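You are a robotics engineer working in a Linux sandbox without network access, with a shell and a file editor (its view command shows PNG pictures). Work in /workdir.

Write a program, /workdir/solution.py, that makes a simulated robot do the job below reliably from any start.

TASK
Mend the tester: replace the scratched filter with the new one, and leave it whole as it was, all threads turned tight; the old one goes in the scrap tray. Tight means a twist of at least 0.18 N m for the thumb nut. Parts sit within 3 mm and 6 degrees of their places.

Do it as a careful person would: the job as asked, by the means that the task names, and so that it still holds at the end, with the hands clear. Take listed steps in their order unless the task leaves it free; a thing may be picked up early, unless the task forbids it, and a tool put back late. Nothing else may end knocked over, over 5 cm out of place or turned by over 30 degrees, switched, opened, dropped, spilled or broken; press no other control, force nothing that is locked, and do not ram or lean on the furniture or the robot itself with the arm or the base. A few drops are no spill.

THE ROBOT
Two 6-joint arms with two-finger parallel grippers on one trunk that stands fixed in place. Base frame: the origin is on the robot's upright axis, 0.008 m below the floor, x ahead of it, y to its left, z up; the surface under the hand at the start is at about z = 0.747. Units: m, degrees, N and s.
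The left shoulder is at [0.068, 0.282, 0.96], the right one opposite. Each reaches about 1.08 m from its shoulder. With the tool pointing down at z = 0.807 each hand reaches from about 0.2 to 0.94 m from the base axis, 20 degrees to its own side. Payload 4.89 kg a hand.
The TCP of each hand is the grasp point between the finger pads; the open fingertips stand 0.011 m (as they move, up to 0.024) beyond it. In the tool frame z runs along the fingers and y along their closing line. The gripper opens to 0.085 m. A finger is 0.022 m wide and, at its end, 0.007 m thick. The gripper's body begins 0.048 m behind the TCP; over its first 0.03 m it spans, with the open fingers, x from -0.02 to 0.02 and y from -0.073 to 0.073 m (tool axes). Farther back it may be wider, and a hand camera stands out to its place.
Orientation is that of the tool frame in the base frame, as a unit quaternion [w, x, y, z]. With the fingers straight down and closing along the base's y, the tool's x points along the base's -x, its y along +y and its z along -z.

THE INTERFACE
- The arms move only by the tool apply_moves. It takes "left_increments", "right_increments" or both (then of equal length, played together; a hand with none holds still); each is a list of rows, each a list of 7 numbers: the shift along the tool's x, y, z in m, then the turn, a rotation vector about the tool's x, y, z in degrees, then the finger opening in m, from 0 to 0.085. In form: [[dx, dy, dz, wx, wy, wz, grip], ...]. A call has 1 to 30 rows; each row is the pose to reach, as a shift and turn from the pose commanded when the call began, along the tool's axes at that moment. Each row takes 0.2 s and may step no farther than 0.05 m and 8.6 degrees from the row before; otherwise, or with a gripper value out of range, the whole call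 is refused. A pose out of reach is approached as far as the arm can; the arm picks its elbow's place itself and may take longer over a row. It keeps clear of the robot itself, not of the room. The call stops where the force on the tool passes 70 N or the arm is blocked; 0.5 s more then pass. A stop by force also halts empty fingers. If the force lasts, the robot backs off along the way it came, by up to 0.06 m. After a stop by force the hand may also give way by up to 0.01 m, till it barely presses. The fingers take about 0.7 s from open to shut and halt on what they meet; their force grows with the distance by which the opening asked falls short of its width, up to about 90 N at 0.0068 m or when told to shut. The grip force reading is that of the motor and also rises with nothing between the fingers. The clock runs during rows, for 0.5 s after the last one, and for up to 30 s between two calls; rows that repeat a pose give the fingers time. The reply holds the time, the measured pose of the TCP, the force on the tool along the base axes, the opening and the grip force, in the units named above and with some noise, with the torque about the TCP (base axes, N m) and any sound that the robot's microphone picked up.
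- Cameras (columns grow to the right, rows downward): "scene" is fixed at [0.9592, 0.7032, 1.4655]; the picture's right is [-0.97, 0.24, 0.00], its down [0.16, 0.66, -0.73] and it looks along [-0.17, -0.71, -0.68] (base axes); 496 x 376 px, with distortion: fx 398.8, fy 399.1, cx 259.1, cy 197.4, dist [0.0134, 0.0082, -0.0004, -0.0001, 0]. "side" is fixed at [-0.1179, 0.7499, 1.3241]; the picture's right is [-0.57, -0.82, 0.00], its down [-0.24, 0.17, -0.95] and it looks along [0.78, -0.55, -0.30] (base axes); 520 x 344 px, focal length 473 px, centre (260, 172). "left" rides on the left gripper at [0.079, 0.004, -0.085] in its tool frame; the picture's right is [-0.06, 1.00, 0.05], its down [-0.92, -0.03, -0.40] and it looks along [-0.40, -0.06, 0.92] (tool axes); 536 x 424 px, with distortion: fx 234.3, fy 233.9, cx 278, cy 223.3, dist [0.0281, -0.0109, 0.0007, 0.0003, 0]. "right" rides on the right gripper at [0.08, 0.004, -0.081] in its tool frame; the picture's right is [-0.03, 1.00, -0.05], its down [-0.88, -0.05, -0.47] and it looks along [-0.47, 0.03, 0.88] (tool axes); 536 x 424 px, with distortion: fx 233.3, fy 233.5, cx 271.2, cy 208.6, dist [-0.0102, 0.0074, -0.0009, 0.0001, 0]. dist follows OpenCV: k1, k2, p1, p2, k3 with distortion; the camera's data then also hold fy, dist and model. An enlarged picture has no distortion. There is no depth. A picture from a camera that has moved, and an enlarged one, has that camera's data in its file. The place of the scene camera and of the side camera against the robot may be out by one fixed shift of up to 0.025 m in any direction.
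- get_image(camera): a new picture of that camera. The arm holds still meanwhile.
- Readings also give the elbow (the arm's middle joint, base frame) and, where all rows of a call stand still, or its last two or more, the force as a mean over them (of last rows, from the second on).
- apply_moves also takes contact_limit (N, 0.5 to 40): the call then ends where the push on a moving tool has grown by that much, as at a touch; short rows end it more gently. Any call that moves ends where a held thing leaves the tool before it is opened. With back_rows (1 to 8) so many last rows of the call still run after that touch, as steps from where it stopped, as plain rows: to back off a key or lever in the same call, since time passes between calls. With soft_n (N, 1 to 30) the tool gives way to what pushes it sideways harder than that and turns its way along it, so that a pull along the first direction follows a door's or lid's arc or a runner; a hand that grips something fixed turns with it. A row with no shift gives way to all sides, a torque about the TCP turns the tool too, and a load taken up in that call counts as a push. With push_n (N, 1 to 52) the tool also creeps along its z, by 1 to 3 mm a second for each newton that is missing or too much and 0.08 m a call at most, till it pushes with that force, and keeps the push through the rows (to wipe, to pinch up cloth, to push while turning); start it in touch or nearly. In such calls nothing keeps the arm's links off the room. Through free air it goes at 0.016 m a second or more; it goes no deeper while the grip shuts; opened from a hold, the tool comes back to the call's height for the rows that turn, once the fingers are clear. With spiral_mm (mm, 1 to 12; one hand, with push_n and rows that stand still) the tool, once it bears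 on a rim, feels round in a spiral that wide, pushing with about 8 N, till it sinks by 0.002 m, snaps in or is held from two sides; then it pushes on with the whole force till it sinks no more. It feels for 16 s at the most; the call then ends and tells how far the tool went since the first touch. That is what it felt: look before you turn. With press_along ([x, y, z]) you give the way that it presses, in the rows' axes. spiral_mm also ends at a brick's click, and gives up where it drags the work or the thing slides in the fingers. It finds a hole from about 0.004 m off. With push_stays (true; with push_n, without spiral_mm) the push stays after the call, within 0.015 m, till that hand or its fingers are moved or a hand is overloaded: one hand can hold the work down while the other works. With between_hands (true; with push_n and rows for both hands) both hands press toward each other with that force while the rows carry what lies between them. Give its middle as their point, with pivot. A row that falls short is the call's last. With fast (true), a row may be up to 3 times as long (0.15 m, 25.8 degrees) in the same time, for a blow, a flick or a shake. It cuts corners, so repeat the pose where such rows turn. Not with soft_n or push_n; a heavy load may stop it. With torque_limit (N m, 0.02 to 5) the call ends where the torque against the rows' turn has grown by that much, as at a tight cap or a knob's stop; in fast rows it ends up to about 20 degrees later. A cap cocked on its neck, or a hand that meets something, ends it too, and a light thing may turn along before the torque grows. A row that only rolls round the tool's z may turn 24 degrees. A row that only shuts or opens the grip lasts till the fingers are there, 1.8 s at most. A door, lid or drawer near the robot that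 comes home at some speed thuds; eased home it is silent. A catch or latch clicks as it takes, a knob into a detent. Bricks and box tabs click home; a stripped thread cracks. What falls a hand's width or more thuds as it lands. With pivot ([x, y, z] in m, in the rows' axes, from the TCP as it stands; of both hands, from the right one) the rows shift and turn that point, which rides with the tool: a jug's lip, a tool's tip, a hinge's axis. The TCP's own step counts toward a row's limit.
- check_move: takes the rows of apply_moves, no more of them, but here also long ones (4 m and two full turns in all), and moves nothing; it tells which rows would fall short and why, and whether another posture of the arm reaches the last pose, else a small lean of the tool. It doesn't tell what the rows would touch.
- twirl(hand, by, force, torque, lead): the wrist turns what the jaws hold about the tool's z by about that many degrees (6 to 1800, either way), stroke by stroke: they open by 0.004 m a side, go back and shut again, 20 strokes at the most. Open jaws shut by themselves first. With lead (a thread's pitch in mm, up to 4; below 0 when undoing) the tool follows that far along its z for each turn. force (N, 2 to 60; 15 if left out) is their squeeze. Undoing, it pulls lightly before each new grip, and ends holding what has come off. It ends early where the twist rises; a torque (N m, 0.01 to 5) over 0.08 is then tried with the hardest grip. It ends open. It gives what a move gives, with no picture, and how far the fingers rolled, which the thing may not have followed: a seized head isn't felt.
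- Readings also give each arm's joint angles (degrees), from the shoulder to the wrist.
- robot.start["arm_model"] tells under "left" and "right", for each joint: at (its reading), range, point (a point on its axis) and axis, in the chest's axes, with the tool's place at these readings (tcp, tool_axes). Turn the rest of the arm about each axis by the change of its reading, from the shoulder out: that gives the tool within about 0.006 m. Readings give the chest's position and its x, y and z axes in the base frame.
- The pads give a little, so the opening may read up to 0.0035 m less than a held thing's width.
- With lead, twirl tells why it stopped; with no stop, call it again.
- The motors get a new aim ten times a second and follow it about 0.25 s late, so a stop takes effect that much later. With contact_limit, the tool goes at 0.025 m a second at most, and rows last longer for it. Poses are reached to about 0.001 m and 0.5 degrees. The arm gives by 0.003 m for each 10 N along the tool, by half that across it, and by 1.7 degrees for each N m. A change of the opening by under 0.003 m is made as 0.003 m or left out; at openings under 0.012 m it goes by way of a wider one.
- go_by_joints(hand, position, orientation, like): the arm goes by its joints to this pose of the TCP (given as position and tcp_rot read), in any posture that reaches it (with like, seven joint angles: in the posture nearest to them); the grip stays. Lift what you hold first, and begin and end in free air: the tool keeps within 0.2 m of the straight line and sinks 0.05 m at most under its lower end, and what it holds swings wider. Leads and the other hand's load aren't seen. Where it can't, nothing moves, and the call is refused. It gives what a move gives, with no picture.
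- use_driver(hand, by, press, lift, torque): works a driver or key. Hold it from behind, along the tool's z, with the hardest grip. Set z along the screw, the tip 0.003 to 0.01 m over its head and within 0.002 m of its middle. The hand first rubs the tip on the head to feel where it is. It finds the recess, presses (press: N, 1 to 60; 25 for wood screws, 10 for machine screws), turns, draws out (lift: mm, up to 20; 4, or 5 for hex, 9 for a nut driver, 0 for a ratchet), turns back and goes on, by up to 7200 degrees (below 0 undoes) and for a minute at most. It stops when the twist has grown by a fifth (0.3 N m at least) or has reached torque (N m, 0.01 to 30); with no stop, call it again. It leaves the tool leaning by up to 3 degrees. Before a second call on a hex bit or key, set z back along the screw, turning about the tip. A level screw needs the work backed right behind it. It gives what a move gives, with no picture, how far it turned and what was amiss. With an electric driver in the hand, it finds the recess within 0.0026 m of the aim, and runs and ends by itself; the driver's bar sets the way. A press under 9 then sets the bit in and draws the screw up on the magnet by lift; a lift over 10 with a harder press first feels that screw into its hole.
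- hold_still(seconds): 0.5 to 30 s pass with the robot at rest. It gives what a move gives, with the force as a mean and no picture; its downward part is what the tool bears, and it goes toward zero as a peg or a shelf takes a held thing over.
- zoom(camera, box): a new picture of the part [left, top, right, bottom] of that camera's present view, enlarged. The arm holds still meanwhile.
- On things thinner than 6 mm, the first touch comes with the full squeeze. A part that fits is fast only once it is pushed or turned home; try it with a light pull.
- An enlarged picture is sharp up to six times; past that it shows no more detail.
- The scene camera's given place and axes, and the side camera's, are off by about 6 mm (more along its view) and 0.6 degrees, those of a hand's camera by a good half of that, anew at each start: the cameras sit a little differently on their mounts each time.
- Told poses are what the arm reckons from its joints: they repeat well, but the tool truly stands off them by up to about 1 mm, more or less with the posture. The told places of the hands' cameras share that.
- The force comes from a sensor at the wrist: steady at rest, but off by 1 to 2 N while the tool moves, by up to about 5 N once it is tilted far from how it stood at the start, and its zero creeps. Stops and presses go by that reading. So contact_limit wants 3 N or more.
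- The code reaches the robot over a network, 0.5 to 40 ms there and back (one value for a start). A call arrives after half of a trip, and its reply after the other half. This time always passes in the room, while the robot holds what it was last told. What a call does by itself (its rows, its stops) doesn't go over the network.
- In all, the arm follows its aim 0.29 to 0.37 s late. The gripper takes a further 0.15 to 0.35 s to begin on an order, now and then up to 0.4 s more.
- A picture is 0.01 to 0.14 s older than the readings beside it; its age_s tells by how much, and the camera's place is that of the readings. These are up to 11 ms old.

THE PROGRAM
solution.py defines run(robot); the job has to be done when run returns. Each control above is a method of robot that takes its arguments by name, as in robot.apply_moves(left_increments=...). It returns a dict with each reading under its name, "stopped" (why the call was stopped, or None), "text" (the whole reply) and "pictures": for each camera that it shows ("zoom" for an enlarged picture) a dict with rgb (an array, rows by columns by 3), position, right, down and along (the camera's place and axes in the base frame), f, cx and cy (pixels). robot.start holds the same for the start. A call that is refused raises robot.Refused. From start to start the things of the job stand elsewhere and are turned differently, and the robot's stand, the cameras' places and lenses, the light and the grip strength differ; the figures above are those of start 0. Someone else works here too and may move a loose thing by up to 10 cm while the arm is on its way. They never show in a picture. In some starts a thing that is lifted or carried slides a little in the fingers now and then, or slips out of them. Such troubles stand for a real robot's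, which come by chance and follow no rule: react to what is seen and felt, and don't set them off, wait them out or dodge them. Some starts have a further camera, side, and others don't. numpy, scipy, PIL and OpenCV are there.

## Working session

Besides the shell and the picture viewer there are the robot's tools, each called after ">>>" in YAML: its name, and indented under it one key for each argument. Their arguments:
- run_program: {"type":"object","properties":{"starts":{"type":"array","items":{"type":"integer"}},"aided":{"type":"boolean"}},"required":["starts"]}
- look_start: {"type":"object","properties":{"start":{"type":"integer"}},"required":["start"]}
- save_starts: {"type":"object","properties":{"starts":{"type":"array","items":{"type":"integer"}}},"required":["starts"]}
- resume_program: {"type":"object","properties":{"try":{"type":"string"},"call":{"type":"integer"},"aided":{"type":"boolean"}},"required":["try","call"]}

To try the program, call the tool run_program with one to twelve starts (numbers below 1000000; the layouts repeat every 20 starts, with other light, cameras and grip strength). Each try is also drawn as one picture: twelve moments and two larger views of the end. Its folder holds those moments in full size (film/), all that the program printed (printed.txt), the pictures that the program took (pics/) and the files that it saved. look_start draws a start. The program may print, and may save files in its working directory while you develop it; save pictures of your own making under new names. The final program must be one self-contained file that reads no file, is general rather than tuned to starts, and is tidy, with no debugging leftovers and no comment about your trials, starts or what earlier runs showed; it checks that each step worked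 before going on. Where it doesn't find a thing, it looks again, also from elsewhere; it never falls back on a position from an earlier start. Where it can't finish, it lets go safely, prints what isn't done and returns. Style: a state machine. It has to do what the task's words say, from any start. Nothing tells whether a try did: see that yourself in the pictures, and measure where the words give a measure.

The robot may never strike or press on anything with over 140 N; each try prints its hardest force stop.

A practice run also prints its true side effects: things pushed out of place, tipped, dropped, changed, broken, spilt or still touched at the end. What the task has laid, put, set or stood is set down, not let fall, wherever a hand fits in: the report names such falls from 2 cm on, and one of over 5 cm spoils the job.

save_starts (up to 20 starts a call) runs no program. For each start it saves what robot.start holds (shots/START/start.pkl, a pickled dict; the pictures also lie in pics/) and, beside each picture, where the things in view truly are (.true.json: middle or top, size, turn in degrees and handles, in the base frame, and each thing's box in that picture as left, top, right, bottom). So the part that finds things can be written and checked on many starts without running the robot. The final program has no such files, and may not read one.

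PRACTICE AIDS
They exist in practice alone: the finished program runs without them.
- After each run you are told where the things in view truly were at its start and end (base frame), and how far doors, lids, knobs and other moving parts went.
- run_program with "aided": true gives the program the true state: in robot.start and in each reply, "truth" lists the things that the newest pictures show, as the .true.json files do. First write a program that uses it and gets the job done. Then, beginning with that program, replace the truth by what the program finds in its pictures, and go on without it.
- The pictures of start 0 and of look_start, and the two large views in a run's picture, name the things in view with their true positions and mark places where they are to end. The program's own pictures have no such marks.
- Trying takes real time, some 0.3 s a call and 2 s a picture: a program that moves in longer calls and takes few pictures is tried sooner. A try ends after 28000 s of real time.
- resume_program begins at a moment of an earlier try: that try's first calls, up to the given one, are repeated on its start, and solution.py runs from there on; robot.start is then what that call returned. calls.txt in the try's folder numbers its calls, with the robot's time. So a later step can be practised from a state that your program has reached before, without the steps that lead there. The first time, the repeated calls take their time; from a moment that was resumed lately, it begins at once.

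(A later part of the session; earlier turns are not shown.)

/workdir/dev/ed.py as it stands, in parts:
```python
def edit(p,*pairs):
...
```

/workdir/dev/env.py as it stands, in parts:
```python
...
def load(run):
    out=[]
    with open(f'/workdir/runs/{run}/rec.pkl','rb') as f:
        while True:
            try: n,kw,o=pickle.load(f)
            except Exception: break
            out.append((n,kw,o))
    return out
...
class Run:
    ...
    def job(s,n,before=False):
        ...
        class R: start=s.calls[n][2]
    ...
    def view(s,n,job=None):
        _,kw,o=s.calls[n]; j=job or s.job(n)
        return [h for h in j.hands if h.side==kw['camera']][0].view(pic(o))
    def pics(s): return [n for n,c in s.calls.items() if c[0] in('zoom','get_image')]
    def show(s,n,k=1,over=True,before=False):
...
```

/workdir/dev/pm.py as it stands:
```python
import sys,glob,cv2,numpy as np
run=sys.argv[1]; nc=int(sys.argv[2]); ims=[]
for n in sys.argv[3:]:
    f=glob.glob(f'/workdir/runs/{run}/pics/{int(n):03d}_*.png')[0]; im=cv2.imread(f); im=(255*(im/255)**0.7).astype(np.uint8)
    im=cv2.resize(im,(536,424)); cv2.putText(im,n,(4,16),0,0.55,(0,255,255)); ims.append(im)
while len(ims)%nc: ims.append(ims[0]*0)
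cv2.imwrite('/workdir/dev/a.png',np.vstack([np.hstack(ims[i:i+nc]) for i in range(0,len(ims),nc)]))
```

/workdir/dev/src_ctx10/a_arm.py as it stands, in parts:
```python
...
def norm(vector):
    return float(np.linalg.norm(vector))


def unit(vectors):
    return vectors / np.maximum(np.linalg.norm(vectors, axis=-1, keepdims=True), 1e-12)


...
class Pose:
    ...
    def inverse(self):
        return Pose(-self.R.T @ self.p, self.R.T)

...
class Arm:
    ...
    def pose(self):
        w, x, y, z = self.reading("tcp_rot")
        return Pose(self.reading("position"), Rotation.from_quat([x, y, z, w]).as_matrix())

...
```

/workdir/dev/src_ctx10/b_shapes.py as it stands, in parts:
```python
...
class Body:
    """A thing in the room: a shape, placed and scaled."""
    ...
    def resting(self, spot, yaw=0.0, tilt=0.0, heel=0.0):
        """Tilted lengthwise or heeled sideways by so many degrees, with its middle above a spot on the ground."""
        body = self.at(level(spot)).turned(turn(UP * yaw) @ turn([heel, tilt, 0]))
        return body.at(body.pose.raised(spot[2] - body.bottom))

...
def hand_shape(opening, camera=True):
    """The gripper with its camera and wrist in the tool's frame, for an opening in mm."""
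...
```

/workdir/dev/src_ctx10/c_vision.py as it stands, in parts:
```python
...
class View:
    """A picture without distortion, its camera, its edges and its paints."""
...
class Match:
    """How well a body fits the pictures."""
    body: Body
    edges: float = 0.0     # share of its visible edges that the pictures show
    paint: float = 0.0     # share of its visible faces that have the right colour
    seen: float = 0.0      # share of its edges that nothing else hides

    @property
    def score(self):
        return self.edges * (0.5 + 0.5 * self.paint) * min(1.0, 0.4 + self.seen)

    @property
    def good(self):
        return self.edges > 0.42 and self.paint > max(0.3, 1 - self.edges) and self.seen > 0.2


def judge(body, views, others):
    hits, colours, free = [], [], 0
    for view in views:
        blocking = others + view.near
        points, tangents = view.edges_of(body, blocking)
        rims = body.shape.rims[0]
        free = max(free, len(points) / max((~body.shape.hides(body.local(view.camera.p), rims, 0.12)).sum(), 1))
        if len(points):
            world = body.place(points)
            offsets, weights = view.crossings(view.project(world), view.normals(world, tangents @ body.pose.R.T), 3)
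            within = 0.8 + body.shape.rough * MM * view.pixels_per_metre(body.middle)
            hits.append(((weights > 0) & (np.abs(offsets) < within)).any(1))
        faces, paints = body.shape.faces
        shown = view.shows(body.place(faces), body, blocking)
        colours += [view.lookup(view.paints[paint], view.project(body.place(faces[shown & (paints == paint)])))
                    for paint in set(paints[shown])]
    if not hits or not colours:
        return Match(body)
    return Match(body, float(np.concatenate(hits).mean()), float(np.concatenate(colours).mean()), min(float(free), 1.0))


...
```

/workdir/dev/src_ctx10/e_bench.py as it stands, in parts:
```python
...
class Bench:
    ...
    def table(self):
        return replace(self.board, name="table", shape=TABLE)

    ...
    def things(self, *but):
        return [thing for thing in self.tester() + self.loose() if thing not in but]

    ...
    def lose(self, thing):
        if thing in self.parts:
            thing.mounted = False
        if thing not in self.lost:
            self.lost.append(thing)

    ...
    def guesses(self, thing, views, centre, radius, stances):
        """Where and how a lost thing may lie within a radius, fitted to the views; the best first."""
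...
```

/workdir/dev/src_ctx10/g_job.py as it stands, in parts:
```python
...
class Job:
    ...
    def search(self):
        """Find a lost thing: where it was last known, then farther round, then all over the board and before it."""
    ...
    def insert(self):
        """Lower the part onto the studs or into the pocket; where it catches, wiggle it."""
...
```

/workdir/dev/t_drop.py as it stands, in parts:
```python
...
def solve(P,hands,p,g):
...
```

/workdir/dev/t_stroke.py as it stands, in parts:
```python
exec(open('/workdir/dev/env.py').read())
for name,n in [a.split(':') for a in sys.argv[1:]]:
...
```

View /workdir/runs/044_start246/film.png

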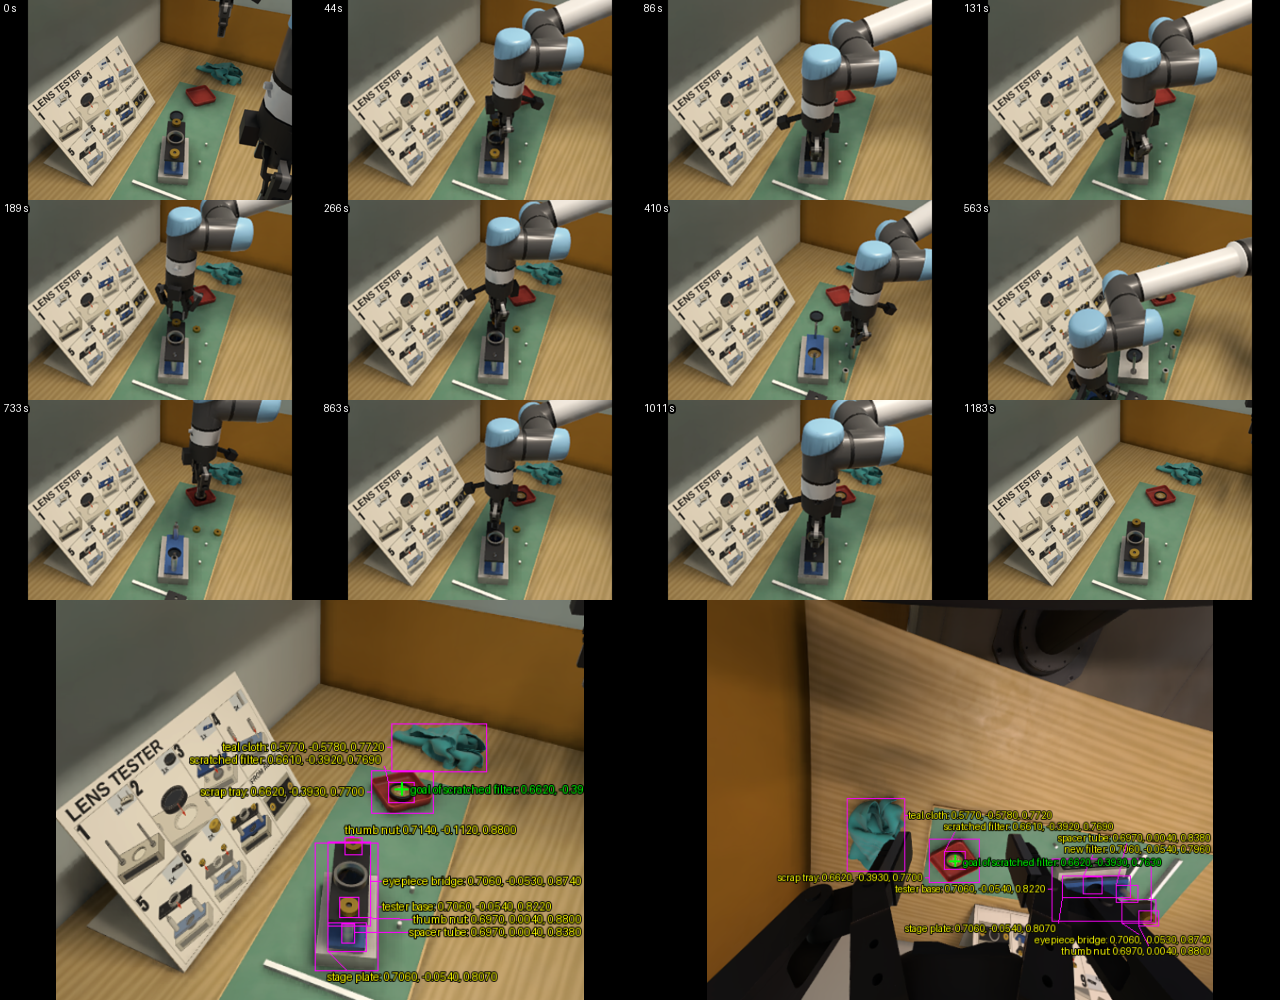

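View /workdir/runs/044_start249/film.png

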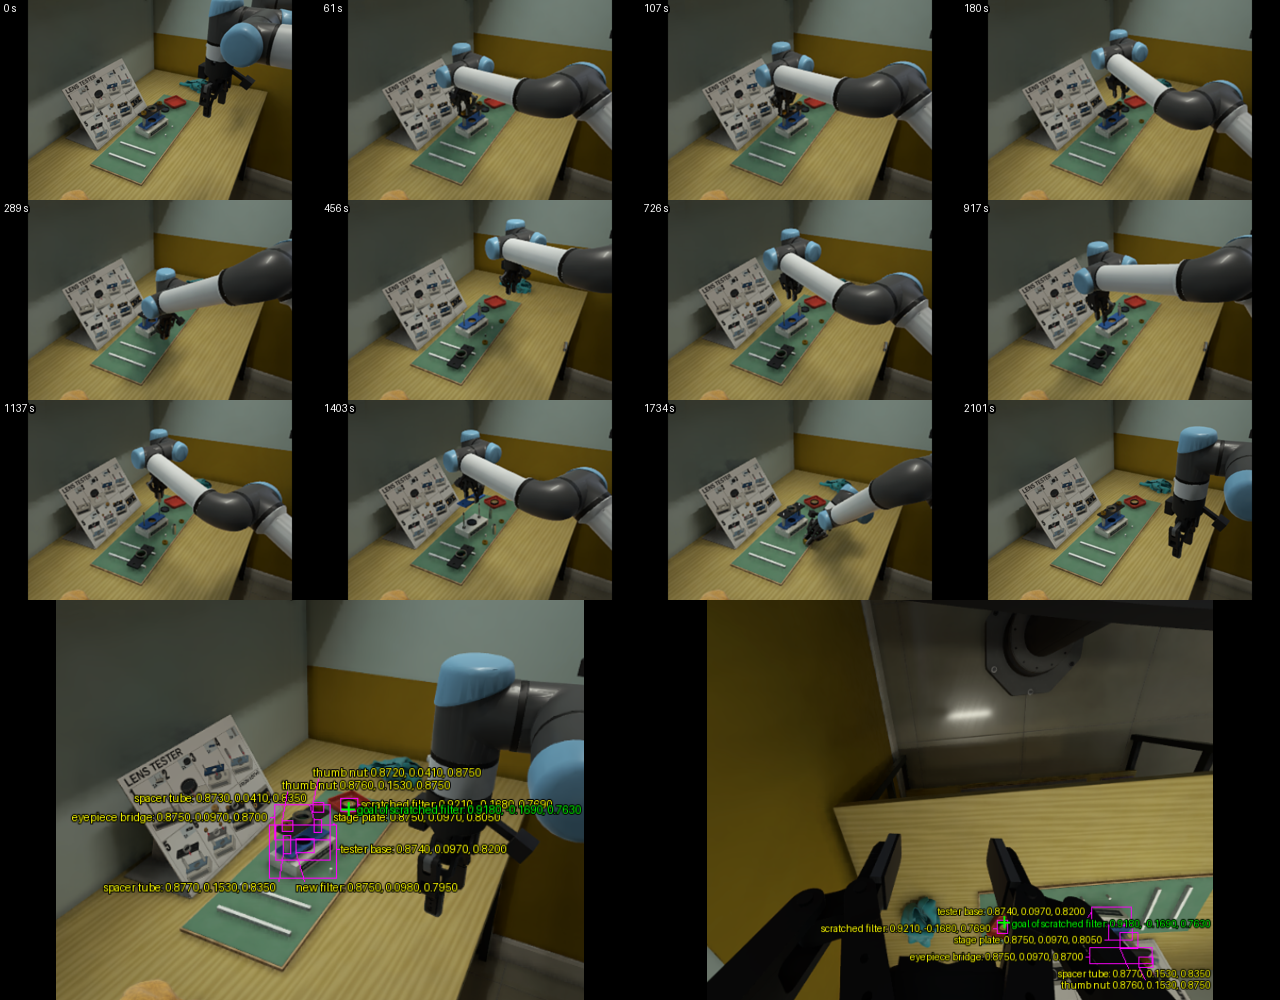

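```bash
cd /workdir && for s in 246 249; do ls runs/044_start$s/pics/*.png | xargs -n1 basename | sed 's/.png//; s/_zoom/z/; s/_left/L/; s/_right/R/' | sort -n | tr '\n' ' '; echo; done
```

```text
000L 000R 000_scene 000_side 002L 005R 009z 012z 014z 017z 026R 027z 028z 087z 097R 098z 106z 109R 110z 111z 161z 169R 170z 178z 181R 182z 183z 195R 196z 204z 208R 209z 210z 222R 223z 231z 234R 235z 236z 248R 249z 257z 259R 260z 261z 273R 274z 281z 286R 287z 288z 316R 317z 319R 320z 328z 329z 331R 332z 342R 343z 344z 355z 356z 359R 360z 371R 372z 374z 384z 385z 388R 389z 398R 399z 400z 409z 410z 412R 413z 422R 423z 424z 433z 434z 437R 438z 452R 454R 456R 458R 460z 462z 465z 467z 470z 472z 474z 476z 479z 481z 483z 485z 487R 488z 498R 499z 501z 510z 511z 515R 516z 525R 526z 527z 544z 574z 592z 593z 596R 597z 608R 609z 610z 626z 657z 674z 675z 677R 678z 679z 692z 693z 
000L 000R 000_scene 000_side 003L 005R 009z 012z 014z 017z 026L 027z 028z 084z 093L 094z 102z 106L 107z 108z 158z 166L 167z 175z 178L 179z 180z 193L 194z 201z 205L 206z 207z 222L 224L 226L 228L 231z 233z 235z 237z 239z 242z 244z 246z 248z 251z 253z 255z 257z 259z 262z 264z 266L 268L 270L 273L 277z 279z 281z 283z 286z 288z 290z 292z 294L 295z 298L 301L 303L 305L 307z 309z 311z 313z 316z 318z 320z 322z 324z 326z 328z 331z 333L 343L 344z 347L 350L 352L 354L 356z 358z 360z 362z 365z 367z 369z 371z 373L 375z 377z 379z 382z 384z 386z 388z 391z 393z 395z 397z 399z 402z 404z 406z 408z 410z 412z 415z 417L 419L 421L 423L 427L 429L 431L 433L 436z 438z 440z 443z 445z 447z 449z 451z 453z 455z 457z 459z 461z 464z 466z 468z 470L 472L 474L 476L 478z 481z 483z 485z 487L 488z 498L 499z 501L 502z 509z 512L 513z 514z 526L 527z 534z 537L 538z 539z 550L 551z 558z 563L 564z 565z 580L 581z 582z 603L 604z 607L 608z 615z 618z 620z 622z 624z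 627R 628z 638R 639z 646z 647z 650R 651z 661R 662z 663z 676z 677z 680L 681z 692L 693z 695z 706z 707z 712L 713z 723L 724z 725z 733z 734z 736L 737z 747L 748z 749z 757z 758z 760L 761z 771L 772z 774z 784z 785z 790L 791z 802L 804L 806L 808L 810z 812z 814z 816z 818z 820z 822z 824z 827L 829L 831L 833L 835z 837z 839z 841z 843L 844z 854L 855z 857L 858z 866z 868L 869z 878L 879z 886z 888L 889z 899L 900z 901z 921z 940z 957z 958z 961L 962z 973L 974z 975z 994z 1014z 1033z 1034z 1036L 1037z 1038z 1051z 1052z 1054L 1055z 1056z 1069z 1070z 
```

```bash
cd /workdir && python dev/pm.py 044_start246 3 433 479 692 && cp dev/a.png dev/b.png && python dev/pm.py 044_start249 3 205 222 224 283 294 333 343 344 350 487 498 502 && python -c "
import cv2,numpy as np
a=np.vstack([cv2.imread('dev/b.png'),cv2.imread('dev/a.png')]); cv2.imwrite('dev/a.png',cv2.resize(a,None,fx=0.85,fy=0.85,interpolation=cv2.INTER_AREA))"
```

```text
(no output)
```

View /workdir/dev/a.png

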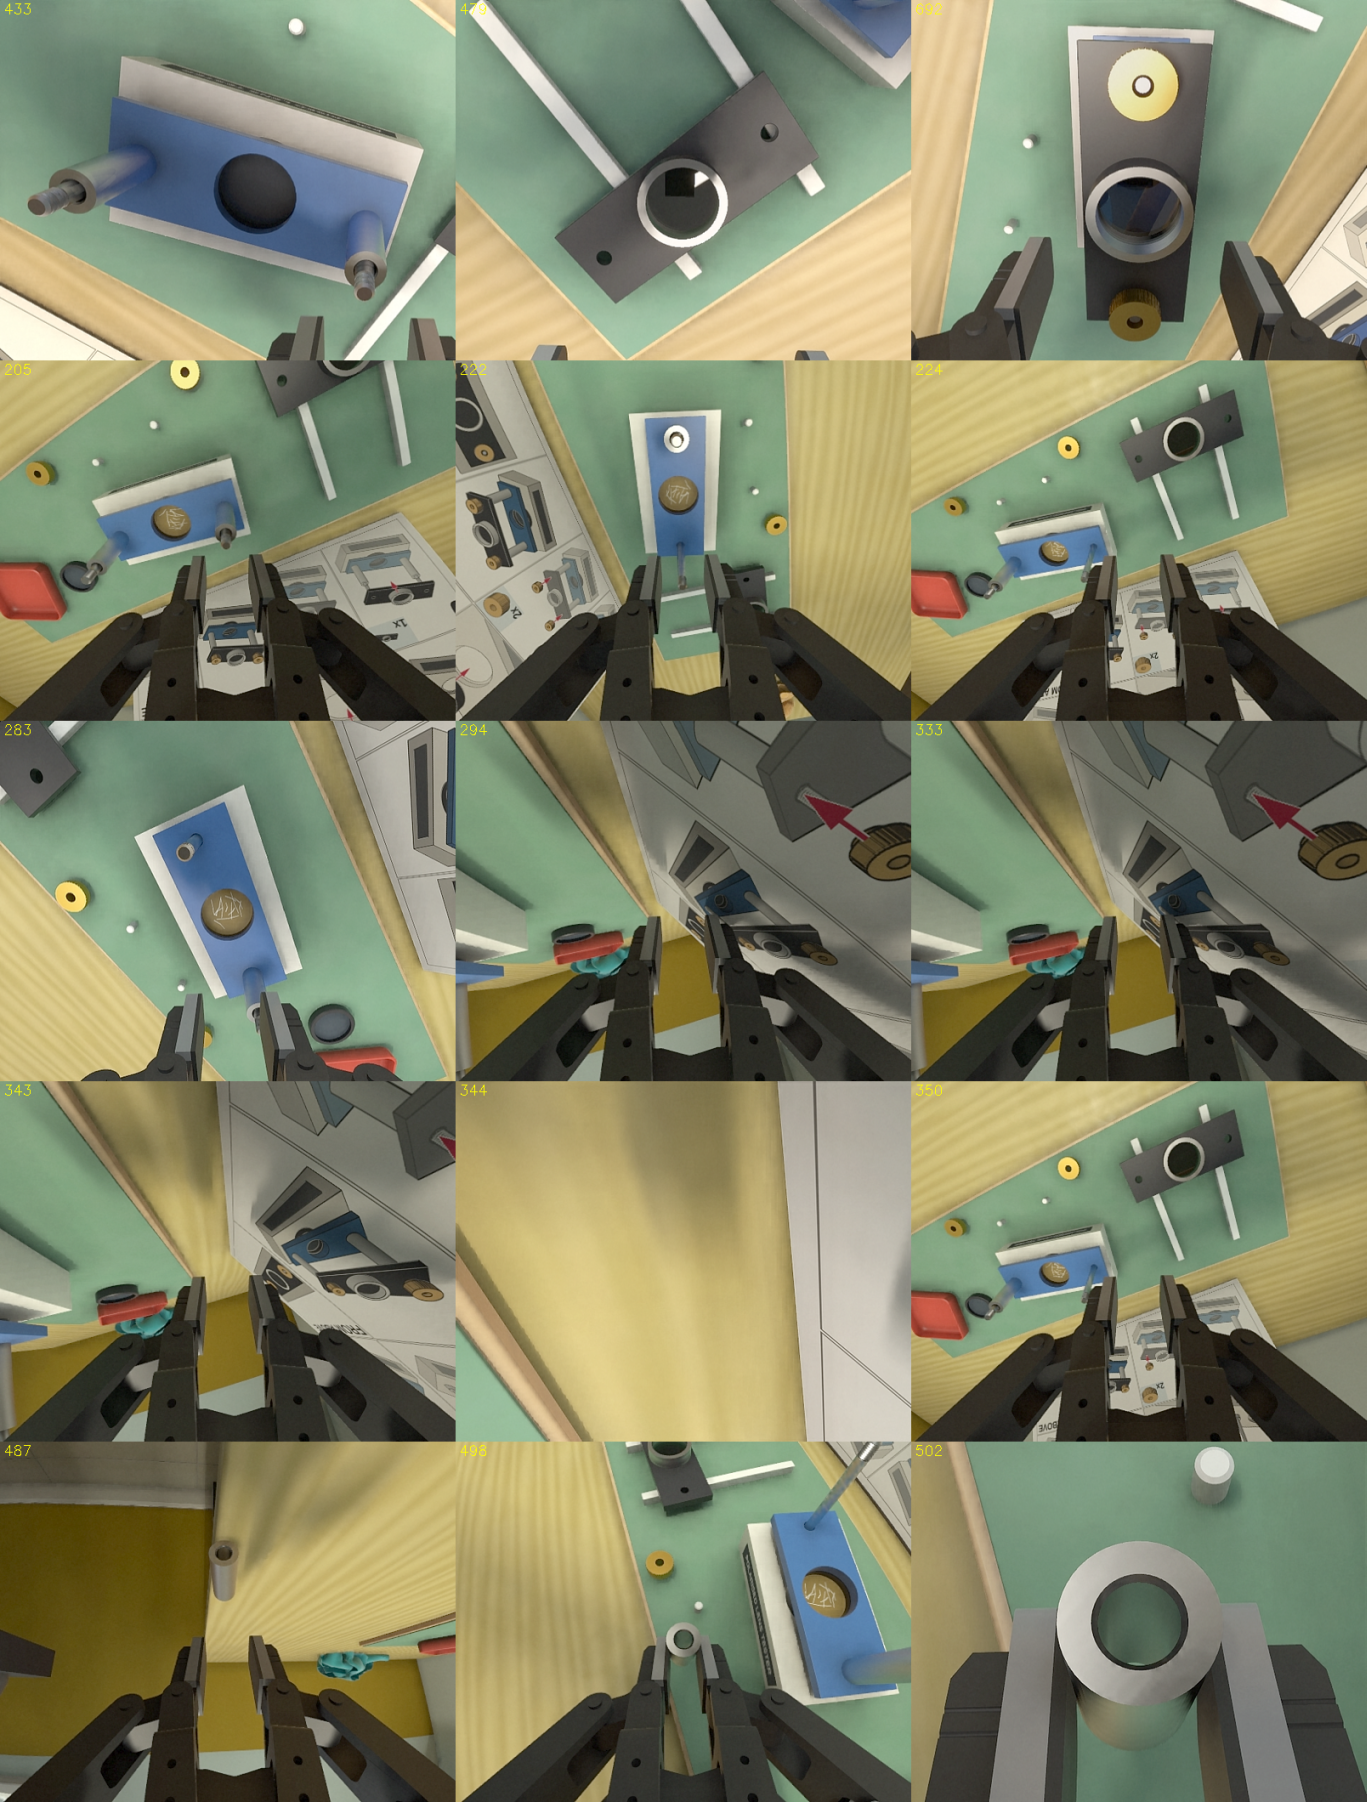

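```bash
cd /workdir && python - <<'E'
import glob,re,ast,collections
import numpy as np
D=collections.defaultdict(list)
for f in sorted(glob.glob('runs/0[234]*/log.txt')):
    if int(f[5:8])<24: continue
    part=None
    for l in open(f):
        if l.startswith('STATE SEARCH'): part=l[13:].split(' @')[0]
        m=re.match(r'guess \[(.*?)\] (\S+) \[(.*?)\] (\S+) (\S+) (\S+) (\S+) (\[.*\])',l)
        if m:
            p=np.array(m[3].split(),float); T=ast.literal_eval(m[8])
            d=min([np.linalg.norm(p-t[0]) for t in T],default=1)
            D[part,d<0.006].append((float(m[5]),float(m[6]),float(m[7]),int(m[4]),round(d*1e3),f[5:8]+f[14:17]))
for k in sorted(D):
    v=sorted(D[k]); print(k,len(v)); print('   ',v[:9] if k[1] else v[-9:])
E
for s in $(seq 0 19); do python - $s <<'E'
import sys,glob,json,numpy as np
n=int(sys.argv[1]);T={}
for f in glob.glob(f'/workdir/shots/{n}/pics/*.true.json')+glob.glob(f'/workdir/shots/{n+20}/pics/*.true.json'):
    for t in json.load(open(f))['things']: T.setdefault(t['name'],t)
if 'leaflet' in T and 'work board' in T:
    L,B=T['leaflet'],T['work board']; a=np.radians(B['yaw']+90); aw=np.array([np.cos(a),np.sin(a)]); b=np.radians(L['yaw']); u=np.array([np.cos(b),np.sin(b)]); v=np.array([-u[1],u[0]])
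    c=np.array(L['centre'][:2])-v*L['size'][1]/2
    print(n,L['size'],[round(((c+s*u*L['size'][0]/2-B['centre'][:2])@aw-B['size'][1]/2)*1e3) for s in(-1,1)])
E
done
```

```text
('eyepiece bridge', np.False_) 13
    [(0.23, 0.67, 1.0, 85, 128, '029150'), (0.24, 0.82, 1.0, 88, 215, '029150'), (0.26, 0.75, 1.0, 95, 164, '029150'), (0.26, 0.95, 1.0, 98, 187, '029150'), (0.27, 0.75, 1.0, 90, 97, '029150'), (0.28, 0.93, 1.0, 95, 109, '029150'), (0.29, 1.0, 1.0, 74, 362, '029150'), (0.33, 0.89, 1.0, 82, 186, '029150'), (0.35, 0.9, 1.0, 69, 189, '029150')]
('eyepiece bridge', np.True_) 33
    [(0.63, 0.9, 0.99, 0, 1, '034193'), (0.63, 0.99, 1.0, 11, 2, '034182'), (0.64, 0.95, 0.97, 3, 0, '027127'), (0.66, 0.97, 1.0, 41, 1, '027120'), (0.7, 0.99, 0.99, 7, 2, '034182'), (0.71, 0.88, 0.99, 0, 1, '034191'), (0.73, 0.97, 1.0, 0, 1, '034186'), (0.74, 0.91, 0.97, 0, 0, '027124'), (0.75, 0.94, 1.0, 7, 1, '028141')]
('new filter', np.True_) 16
    [(0.29, 0.98, 1.0, 102, 4, '034196'), (0.3, 0.98, 1.0, 103, 3, '037196'), (0.31, 0.98, 1.0, 102, 4, '034196'), (0.33, 0.97, 1.0, 101, 4, '034196'), (0.35, 0.98, 1.0, 102, 3, '037196'), (0.6, 0.96, 1.0, 21, 1, '037196'), (0.69, 0.99, 1.0, 55, 1, '037196'), (0.76, 0.97, 1.0, 0, 1, '034181'), (0.77, 0.98, 1.0, 1, 2, '034181')]
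('scratched filter', np.True_) 13
    [(0.42, 0.69, 1.0, 2, 1, '029156'), (0.45, 0.69, 1.0, 2, 1, '029156'), (0.46, 0.7, 1.0, 2, 1, '029156'), (0.63, 0.78, 1.0, 90, 0, '027127'), (0.65, 0.59, 1.0, 14, 2, '034193'), (0.71, 0.92, 1.0, 25, 1, '029151'), (0.72, 0.59, 1.0, 15, 2, '034193'), (0.81, 0.79, 1.0, 0, 1, '029165'), (0.84, 0.76, 1.0, 0, 1, '034196')]
('spacer tube', np.True_) 52
    [(0.6, 0.99, 1.0, 90, 1, '027127'), (0.63, 0.99, 1.0, 90, 1, '027127'), (0.64, 0.99, 1.0, 90, 1, '027127'), (0.68, 0.99, 1.0, 90, 1, '027127'), (0.69, 0.83, 1.0, 0, 1, '029156'), (0.7, 0.99, 1.0, 90, 1, '027127'), (0.71, 0.86, 1.0, 0, 1, '034193'), (0.72, 0.89, 1.0, 103, 2, '029127'), (0.73, 0.87, 1.0, 0, 1, '034184')]
('stage plate', np.True_) 61
    [(0.58, 0.96, 0.97, 20, 1, '034196'), (0.67, 0.91, 0.97, 0, 1, '027130'), (0.68, 0.91, 0.97, 0, 0, '027130'), (0.69, 0.91, 0.97, 0, 1, '027130'), (0.7, 0.95, 1.0, 0, 1, '027120'), (0.7, 0.95, 1.0, 11, 2, '034193'), (0.7, 0.99, 0.99, 17, 1, '027130'), (0.71, 0.95, 1.0, 11, 2, '034193'), (0.72, 0.96, 1.0, 11, 0, '034193')]
('thumb nut', np.False_) 72
    [(0.33, 0.92, 1.0, 89, 422, '027133'), (0.33, 0.96, 1.0, 92, 423, '027133'), (0.33, 0.99, 1.0, 61, 424, '027133'), (0.34, 0.51, 1.0, 92, 315, '025110'), (0.34, 0.61, 1.0, 102, 68, '025110'), (0.34, 0.96, 1.0, 72, 446, '027133'), (0.37, 0.88, 0.69, 89, 227, '031171'), (0.46, 0.78, 1.0, 3, 6, '029130'), (0.46, 0.78, 1.0, 3, 6, '029130')]
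('thumb nut', np.True_) 98
    [(0.0, 0.88, 1.0, 1, 1, '030175'), (0.0, 0.89, 1.0, 1, 1, '030175'), (0.0, 0.9, 1.0, 0, 0, '030175'), (0.0, 0.9, 1.0, 1, 1, '030175'), (0.02, 0.9, 1.0, 1, 1, '030175'), (0.06, 0.91, 1.0, 0, 1, '030175'), (0.23, 0.91, 1.0, 85, 2, '025110'), (0.29, 0.94, 1.0, 165, 3, '025110'), (0.29, 0.95, 1.0, 164, 3, '025110')]
11 [0.42, 0.193, 0.265] [54, 47]
14 [0.42, 0.193, 0.265] [46, 32]
16 [0.42, 0.193, 0.265] [27, 63]
```

```bash
cd /workdir && python dev/pm.py 044_start249 3 286 288 290 292 295 251 253 257 259; cat runs/044_start249/pics/286_zoom.json
```

```text
{"position": [0.8812, 0.0087, 1.0214], "right": [-0.9984, 0.0562, -0.0009], "down": [0.0494, 0.8851, 0.463], "along": [0.0268, 0.4622, -0.8864], "f": 813.6, "cx": 728.0, "cy": 390.4, "age_s": 0.021}
```

View /workdir/dev/a.png

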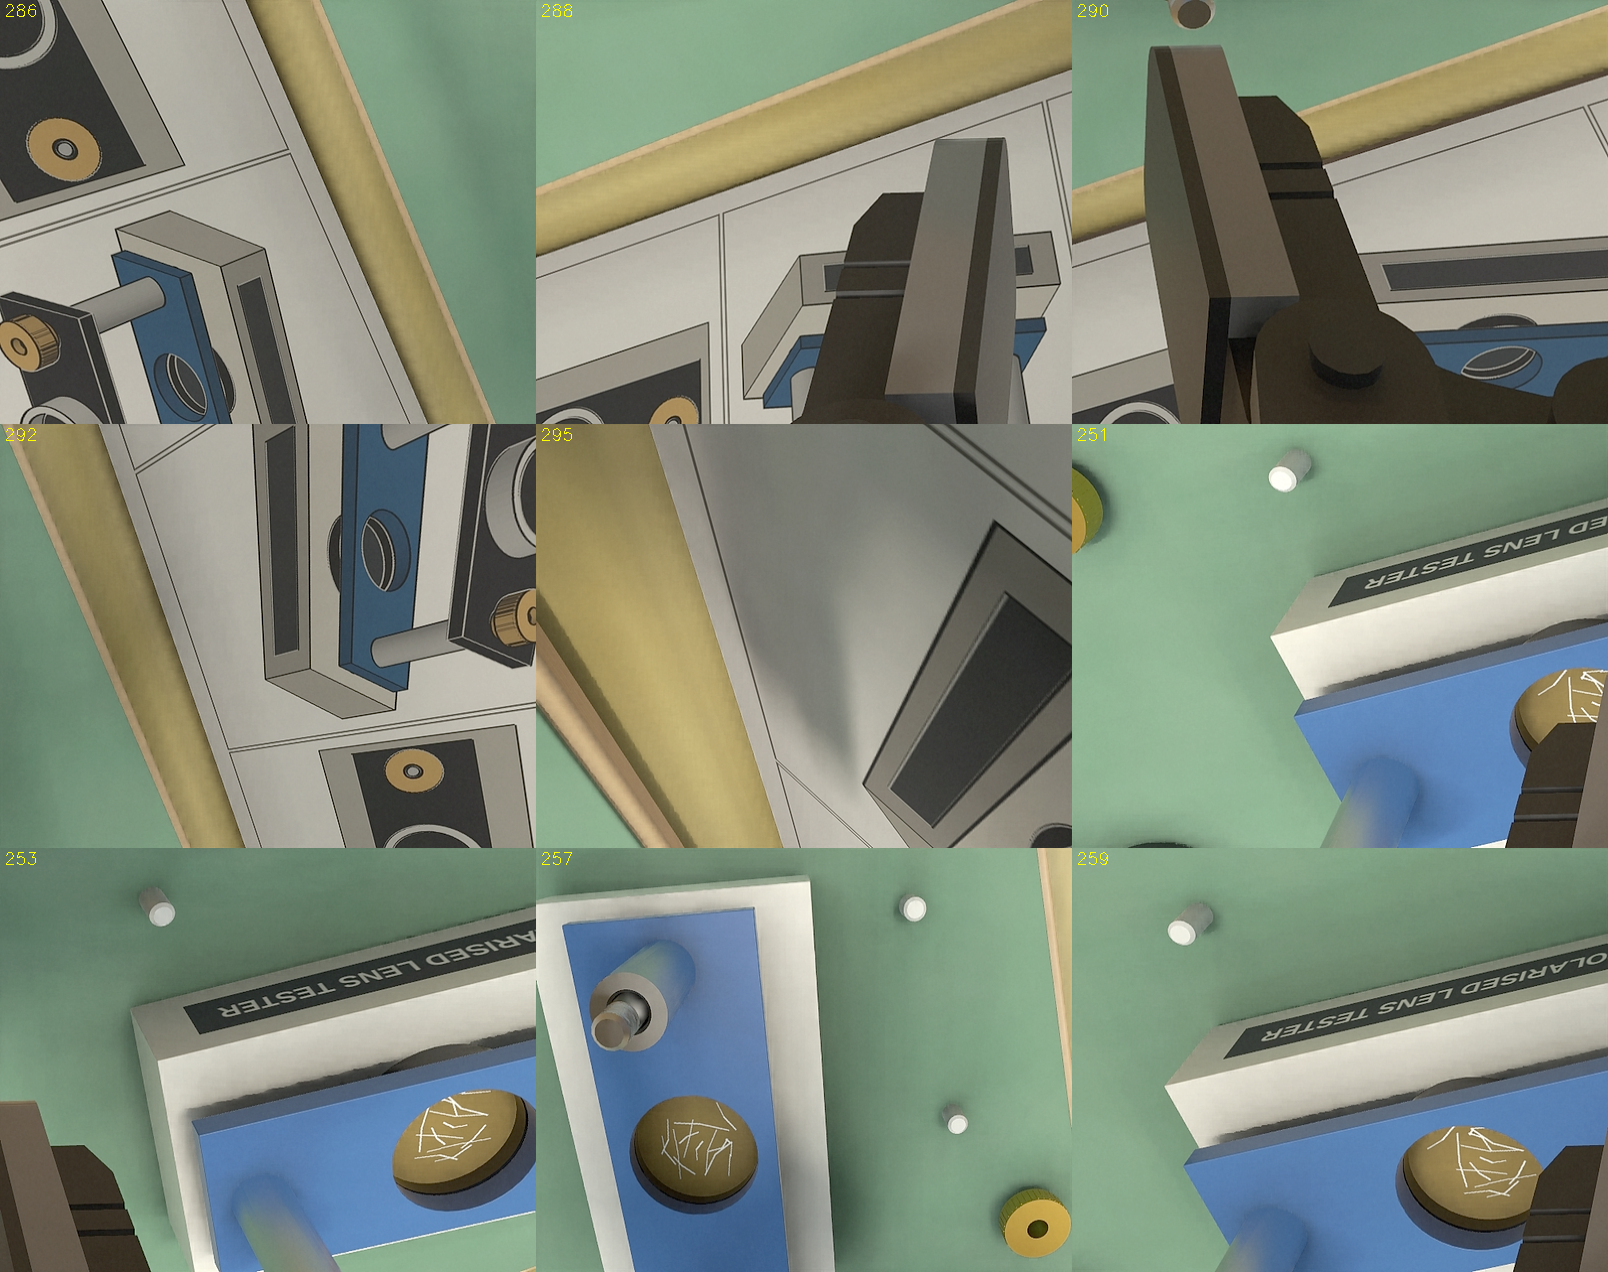

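```bash
cd /workdir && python - <<'E'
import sys; sys.path.insert(0,'/workdir/dev')
from ed import edit
edit('src/c_vision.py',
("""    seen: float = 0.0      # share of its edges that nothing else hides
""","""    seen: float = 0.0      # share of its edges that nothing else hides
    rims: float = 0.0      # as edges, without the outlines of its walls, which any two parallel lines would fit
"""),
("hits, colours, free = [], [], 0","hits, on_rim, colours, free = [], [], [], 0"),
("""            hits.append(((weights > 0) & (np.abs(offsets) < within)).any(1))
""","""            hits.append(((weights > 0) & (np.abs(offsets) < within)).any(1))
            on_rim.append(tangents[:, 2] == 0)
"""),
("""    return Match(body, float(np.concatenate(hits).mean()), float(np.concatenate(colours).mean()), min(float(free), 1.0))
""","""    hits, on_rim, colours = map(np.concatenate, (hits, on_rim, colours))
    return Match(body, float(hits.mean()), float(colours.mean()), min(float(free), 1.0),
                 float(hits[on_rim].sum() / max(on_rim.sum(), 1)))
"""))
E
cat > dev/t_rims.py <<'E'
exec(open('/workdir/dev/env.py').read())
import re,ast
def note(*a): pass
# false case
def pv(run,n):
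    f=glob.glob(f'runs/{run}/pics/{n:03d}_*.png')[0]; p=json.load(open(f[:-3]+'json')); p['rgb']=cv2.imread(f)[...,::-1]; return View(p)
r=Run('043_start229'); j=r.job(300); b=j.bench; h=j.hands[0]
for ns in ((286,288,290,292),(324,326,328,331)):
    views=[pv('044_start249',n) for n in ns]
    for v in views: v.near=[Body('hand',hand_shape(25,False),v.told@h.bracket.inverse(),skin=-2)]
    A=np.zeros((3,3));c=np.zeros(3)
    for v in views:
        d=unit(v.camera.R@np.r_[(v.size/2-v.centre)/v.f,1]); P=np.eye(3)-np.outer(d,d); A+=P; c+=P@v.camera.p
    m=np.linalg.solve(A,c); t=b.tubes[0]; b.lose(t)
    body=t.resting([*m[:2],b.table.top],b.board.pose.yaw,90)
    for x in b.guesses(body,views,body.middle,0.02,toppled)[:4]: print('FALSE',x.body.middle,round(x.body.pose.tilt),round(x.edges,2),round(x.paint,2),'rims',round(x.rims,2))
out=[]
for f in sorted(glob.glob('runs/0[234]*/log.txt')):
    if int(f[5:8])<29: continue
    L=open(f).read().split('\n'); r=None
    for i,l in enumerate(L):
        if l.startswith('STATE SEARCH'): part=l[13:].split(' @')[0]
        if l.startswith('guess') and L[i+1].startswith('STATE CHOOSE'):
            ns=[int(re.search(r'#(\d+)',x)[1]) for x in L[:i] if ' zoom ' in x or 'get_image' in x][-4:]
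            try:
                r=r or Run(f.split('/')[1]); j=r.job(ns[-1]); t=j.part
                x=judge(t,[r.view(n,r.job(n)) for n in ns],j.bench.things(t)); out.append((t.name,round(x.rims,2),round(x.edges,2),round(t.pose.tilt),f[5:17]))
            except Exception as e: print(f,repr(e)[:80])
import itertools
for k,g in itertools.groupby(sorted(out),key=lambda x:x[0]):
    g=list(g); print(k,len(g),[x[1:] for x in g[:7]])
E
python dev/t_rims.py
```

```text
FALSE [1.0389 0.0641 0.7659] 68 0.39 0.96 rims 0.48
FALSE [1.0202 0.0784 0.7618] 87 0.36 1.0 rims 0.31
FALSE [1.0306 0.0619 0.7789] 19 0.3 0.99 rims 0.24
FALSE [1.0219 0.0789 0.7609] 84 0.26 0.99 rims 0.26
FALSE [1.0201 0.0784 0.7614] 84 0.32 0.99 rims 0.24
FALSE [1.02   0.0784 0.7612] 84 0.32 0.98 rims 0.23
FALSE [1.0365 0.0638 0.7781] 10 0.29 0.99 rims 0.2
FALSE [1.0372 0.0561 0.7614] 99 0.26 0.96 rims 0.28
runs/029_start127/log.txt AttributeError("'Bench' object has no attribute 'hidden'")
runs/029_start127/log.txt AttributeError("'Bench' object has no attribute 'hidden'")
runs/029_start127/log.txt AttributeError("'Bench' object has no attribute 'hidden'")
runs/029_start127/log.txt AttributeError("'Bench' object has no attribute 'hidden'")
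runs/029_start127/log.txt AttributeError("'Bench' object has no attribute 'hidden'")
runs/029_start127/log.txt AttributeError("'Bench' object has no attribute 'hidden'")
runs/029_start127/log.txt AttributeError("'Bench' object has no attribute 'hidden'")
runs/029_start127/log.txt AttributeError("'Bench' object has no attribute 'hidden'")
runs/029_start150/log.txt AttributeError("'Bench' object has no attribute 'hidden'")
runs/029_start150/log.txt AttributeError("'Bench' object has no attribute 'hidden'")
runs/029_start150/log.txt AttributeError("'Bench' object has no attribute 'hidden'")
runs/029_start150/log.txt AttributeError("'Bench' object has no attribute 'hidden'")
runs/029_start150/log.txt AttributeError("'Bench' object has no attribute 'hidden'")
runs/029_start151/log.txt AttributeError("'Bench' object has no attribute 'hidden'")
runs/029_start151/log.txt AttributeError("'Bench' object has no attribute 'hidden'")
runs/029_start151/log.txt AttributeError("'Bench' object has no attribute 'hidden'")
runs/029_start151/log.txt AttributeError("'Bench' object has no attribute 'hidden'")
runs/029_start151/log.txt AttributeError("'Bench' object has no attribute 'hidden'")
runs/029_start151/log.txt AttributeError("'Bench' object has no attribute 'hidden'")
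runs/029_start154/log.txt AttributeError("'Bench' object has no attribute 'hidden'")
runs/029_start154/log.txt AttributeError("'Bench' object has no attribute 'hidden'")
runs/029_start154/log.txt AttributeError("'Bench' object has no attribute 'hidden'")
runs/029_start154/log.txt AttributeError("'Bench' object has no attribute 'hidden'")
runs/029_start154/log.txt AttributeError("'Bench' object has no attribute 'hidden'")
runs/029_start154/log.txt AttributeError("'Bench' object has no attribute 'hidden'")
runs/029_start154/log.txt AttributeError("'Bench' object has no attribute 'hidden'")
runs/029_start154/log.txt AttributeError("'Bench' object has no attribute 'hidden'")
runs/029_start154/log.txt AttributeError("'Bench' object has no attribute 'hidden'")
runs/029_start156/log.txt AttributeError("'Bench' object has no attribute 'hidden'")
runs/029_start156/log.txt AttributeError("'Bench' object has no attribute 'hidden'")
runs/029_start156/log.txt AttributeError("'Bench' object has no attribute 'hidden'")
runs/029_start156/log.txt AttributeError("'Bench' object has no attribute 'hidden'")
runs/029_start156/log.txt AttributeError("'Bench' object has no attribute 'hidden'")
runs/029_start160/log.txt AttributeError("'Bench' object has no attribute 'hidden'")
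runs/029_start160/log.txt AttributeError("'Bench' object has no attribute 'hidden'")
runs/029_start160/log.txt AttributeError("'Bench' object has no attribute 'hidden'")
runs/029_start160/log.txt AttributeError("'Bench' object has no attribute 'hidden'")
runs/029_start160/log.txt AttributeError("'Bench' object has no attribute 'hidden'")
runs/029_start160/log.txt AttributeError("'Bench' object has no attribute 'hidden'")
runs/029_start160/log.txt AttributeError("'Bench' object has no attribute 'hidden'")
runs/029_start160/log.txt AttributeError("'Bench' object has no attribute 'hidden'")
runs/029_start165/log.txt AttributeError("'Bench' object has no attribute 'hidden'")
runs/029_start165/log.txt AttributeError("'Bench' object has no attribute 'hidden'")
runs/029_start165/log.txt AttributeError("'Bench' object has no attribute 'hidden'")
runs/029_start165/log.txt AttributeError("'Bench' object has no attribute 'hidden'")
runs/029_start165/log.txt AttributeError("'Bench' object has no attribute 'hidden'")
runs/029_start165/log.txt AttributeError("'Bench' object has no attribute 'hidden'")
runs/029_start165/log.txt AttributeError("'Bench' object has no attribute 'hidden'")
runs/029_start165/log.txt AttributeError("'Bench' object has no attribute 'hidden'")
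runs/029_start165/log.txt AttributeError("'Bench' object has no attribute 'hidden'")
runs/029_start165/log.txt AttributeError("'Bench' object has no attribute 'hidden'")
eyepiece bridge 13 [(0.65, 0.65, 11, '034_start182'), (0.67, 0.67, 0, '034_start193'), (0.73, 0.73, 7, '034_start182'), (0.79, 0.78, 0, '034_start191'), (0.8, 0.79, 0, '034_start188'), (0.83, 0.82, 9, '034_start181'), (0.83, 0.83, 0, '034_start184')]
new filter 7 [(0.7, 0.71, 55, '037_start196'), (0.75, 0.75, 0, '034_start181'), (0.8, 0.8, 0, '034_start181'), (0.8, 0.8, 21, '037_start196'), (0.84, 0.83, 0, '034_start186'), (0.86, 0.86, 0, '034_start191'), (0.88, 0.88, 10, '034_start188')]
scratched filter 5 [(0.68, 0.68, 14, '034_start193'), (0.75, 0.75, 15, '034_start193'), (0.85, 0.84, 0, '034_start181'), (0.85, 0.84, 0, '034_start196'), (0.89, 0.89, 0, '034_start181')]
spacer tube 14 [(0.66, 0.78, 90, '034_start191'), (0.71, 0.78, 90, '034_start188'), (0.72, 0.74, 0, '034_start193'), (0.74, 0.78, 90, '034_start181'), (0.75, 0.82, 90, '034_start191'), (0.76, 0.81, 0, '034_start181'), (0.78, 0.85, 90, '034_start184')]
stage plate 44 [(0.0, 0.0, 0, '032_start162'), (0.71, 0.7, 11, '034_start193'), (0.71, 0.71, 11, '034_start193'), (0.72, 0.72, 11, '034_start193'), (0.73, 0.73, 11, '034_start193'), (0.73, 0.73, 11, '034_start193'), (0.75, 0.74, 11, '034_start193')]
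thumb nut 37 [(0.0, 0.0, 0, '030_start130'), (0.0, 0.0, 0, '030_start161'), (0.0, 0.0, 0, '030_start163'), (0.0, 0.0, 0, '030_start164'), (0.0, 0.0, 0, '030_start164'), (0.0, 0.0, 0, '030_start166'), (0.0, 0.0, 0, '030_start166')]
```

```bash
cd /workdir && cmp solution.py dev/final_v2.py && echo same && wc -l solution.py && grep -nE "truth|open\(|pickle|imwrite|np\.save|aided|start [0-9]|TODO|debug" solution.py; python -m pyflakes solution.py 2>&1 | head; ls
```

```text
same
1996 solution.py
python3.13: No module named pyflakes
ALL
dev
pics
runs
shots
solution.py
src
start0
```

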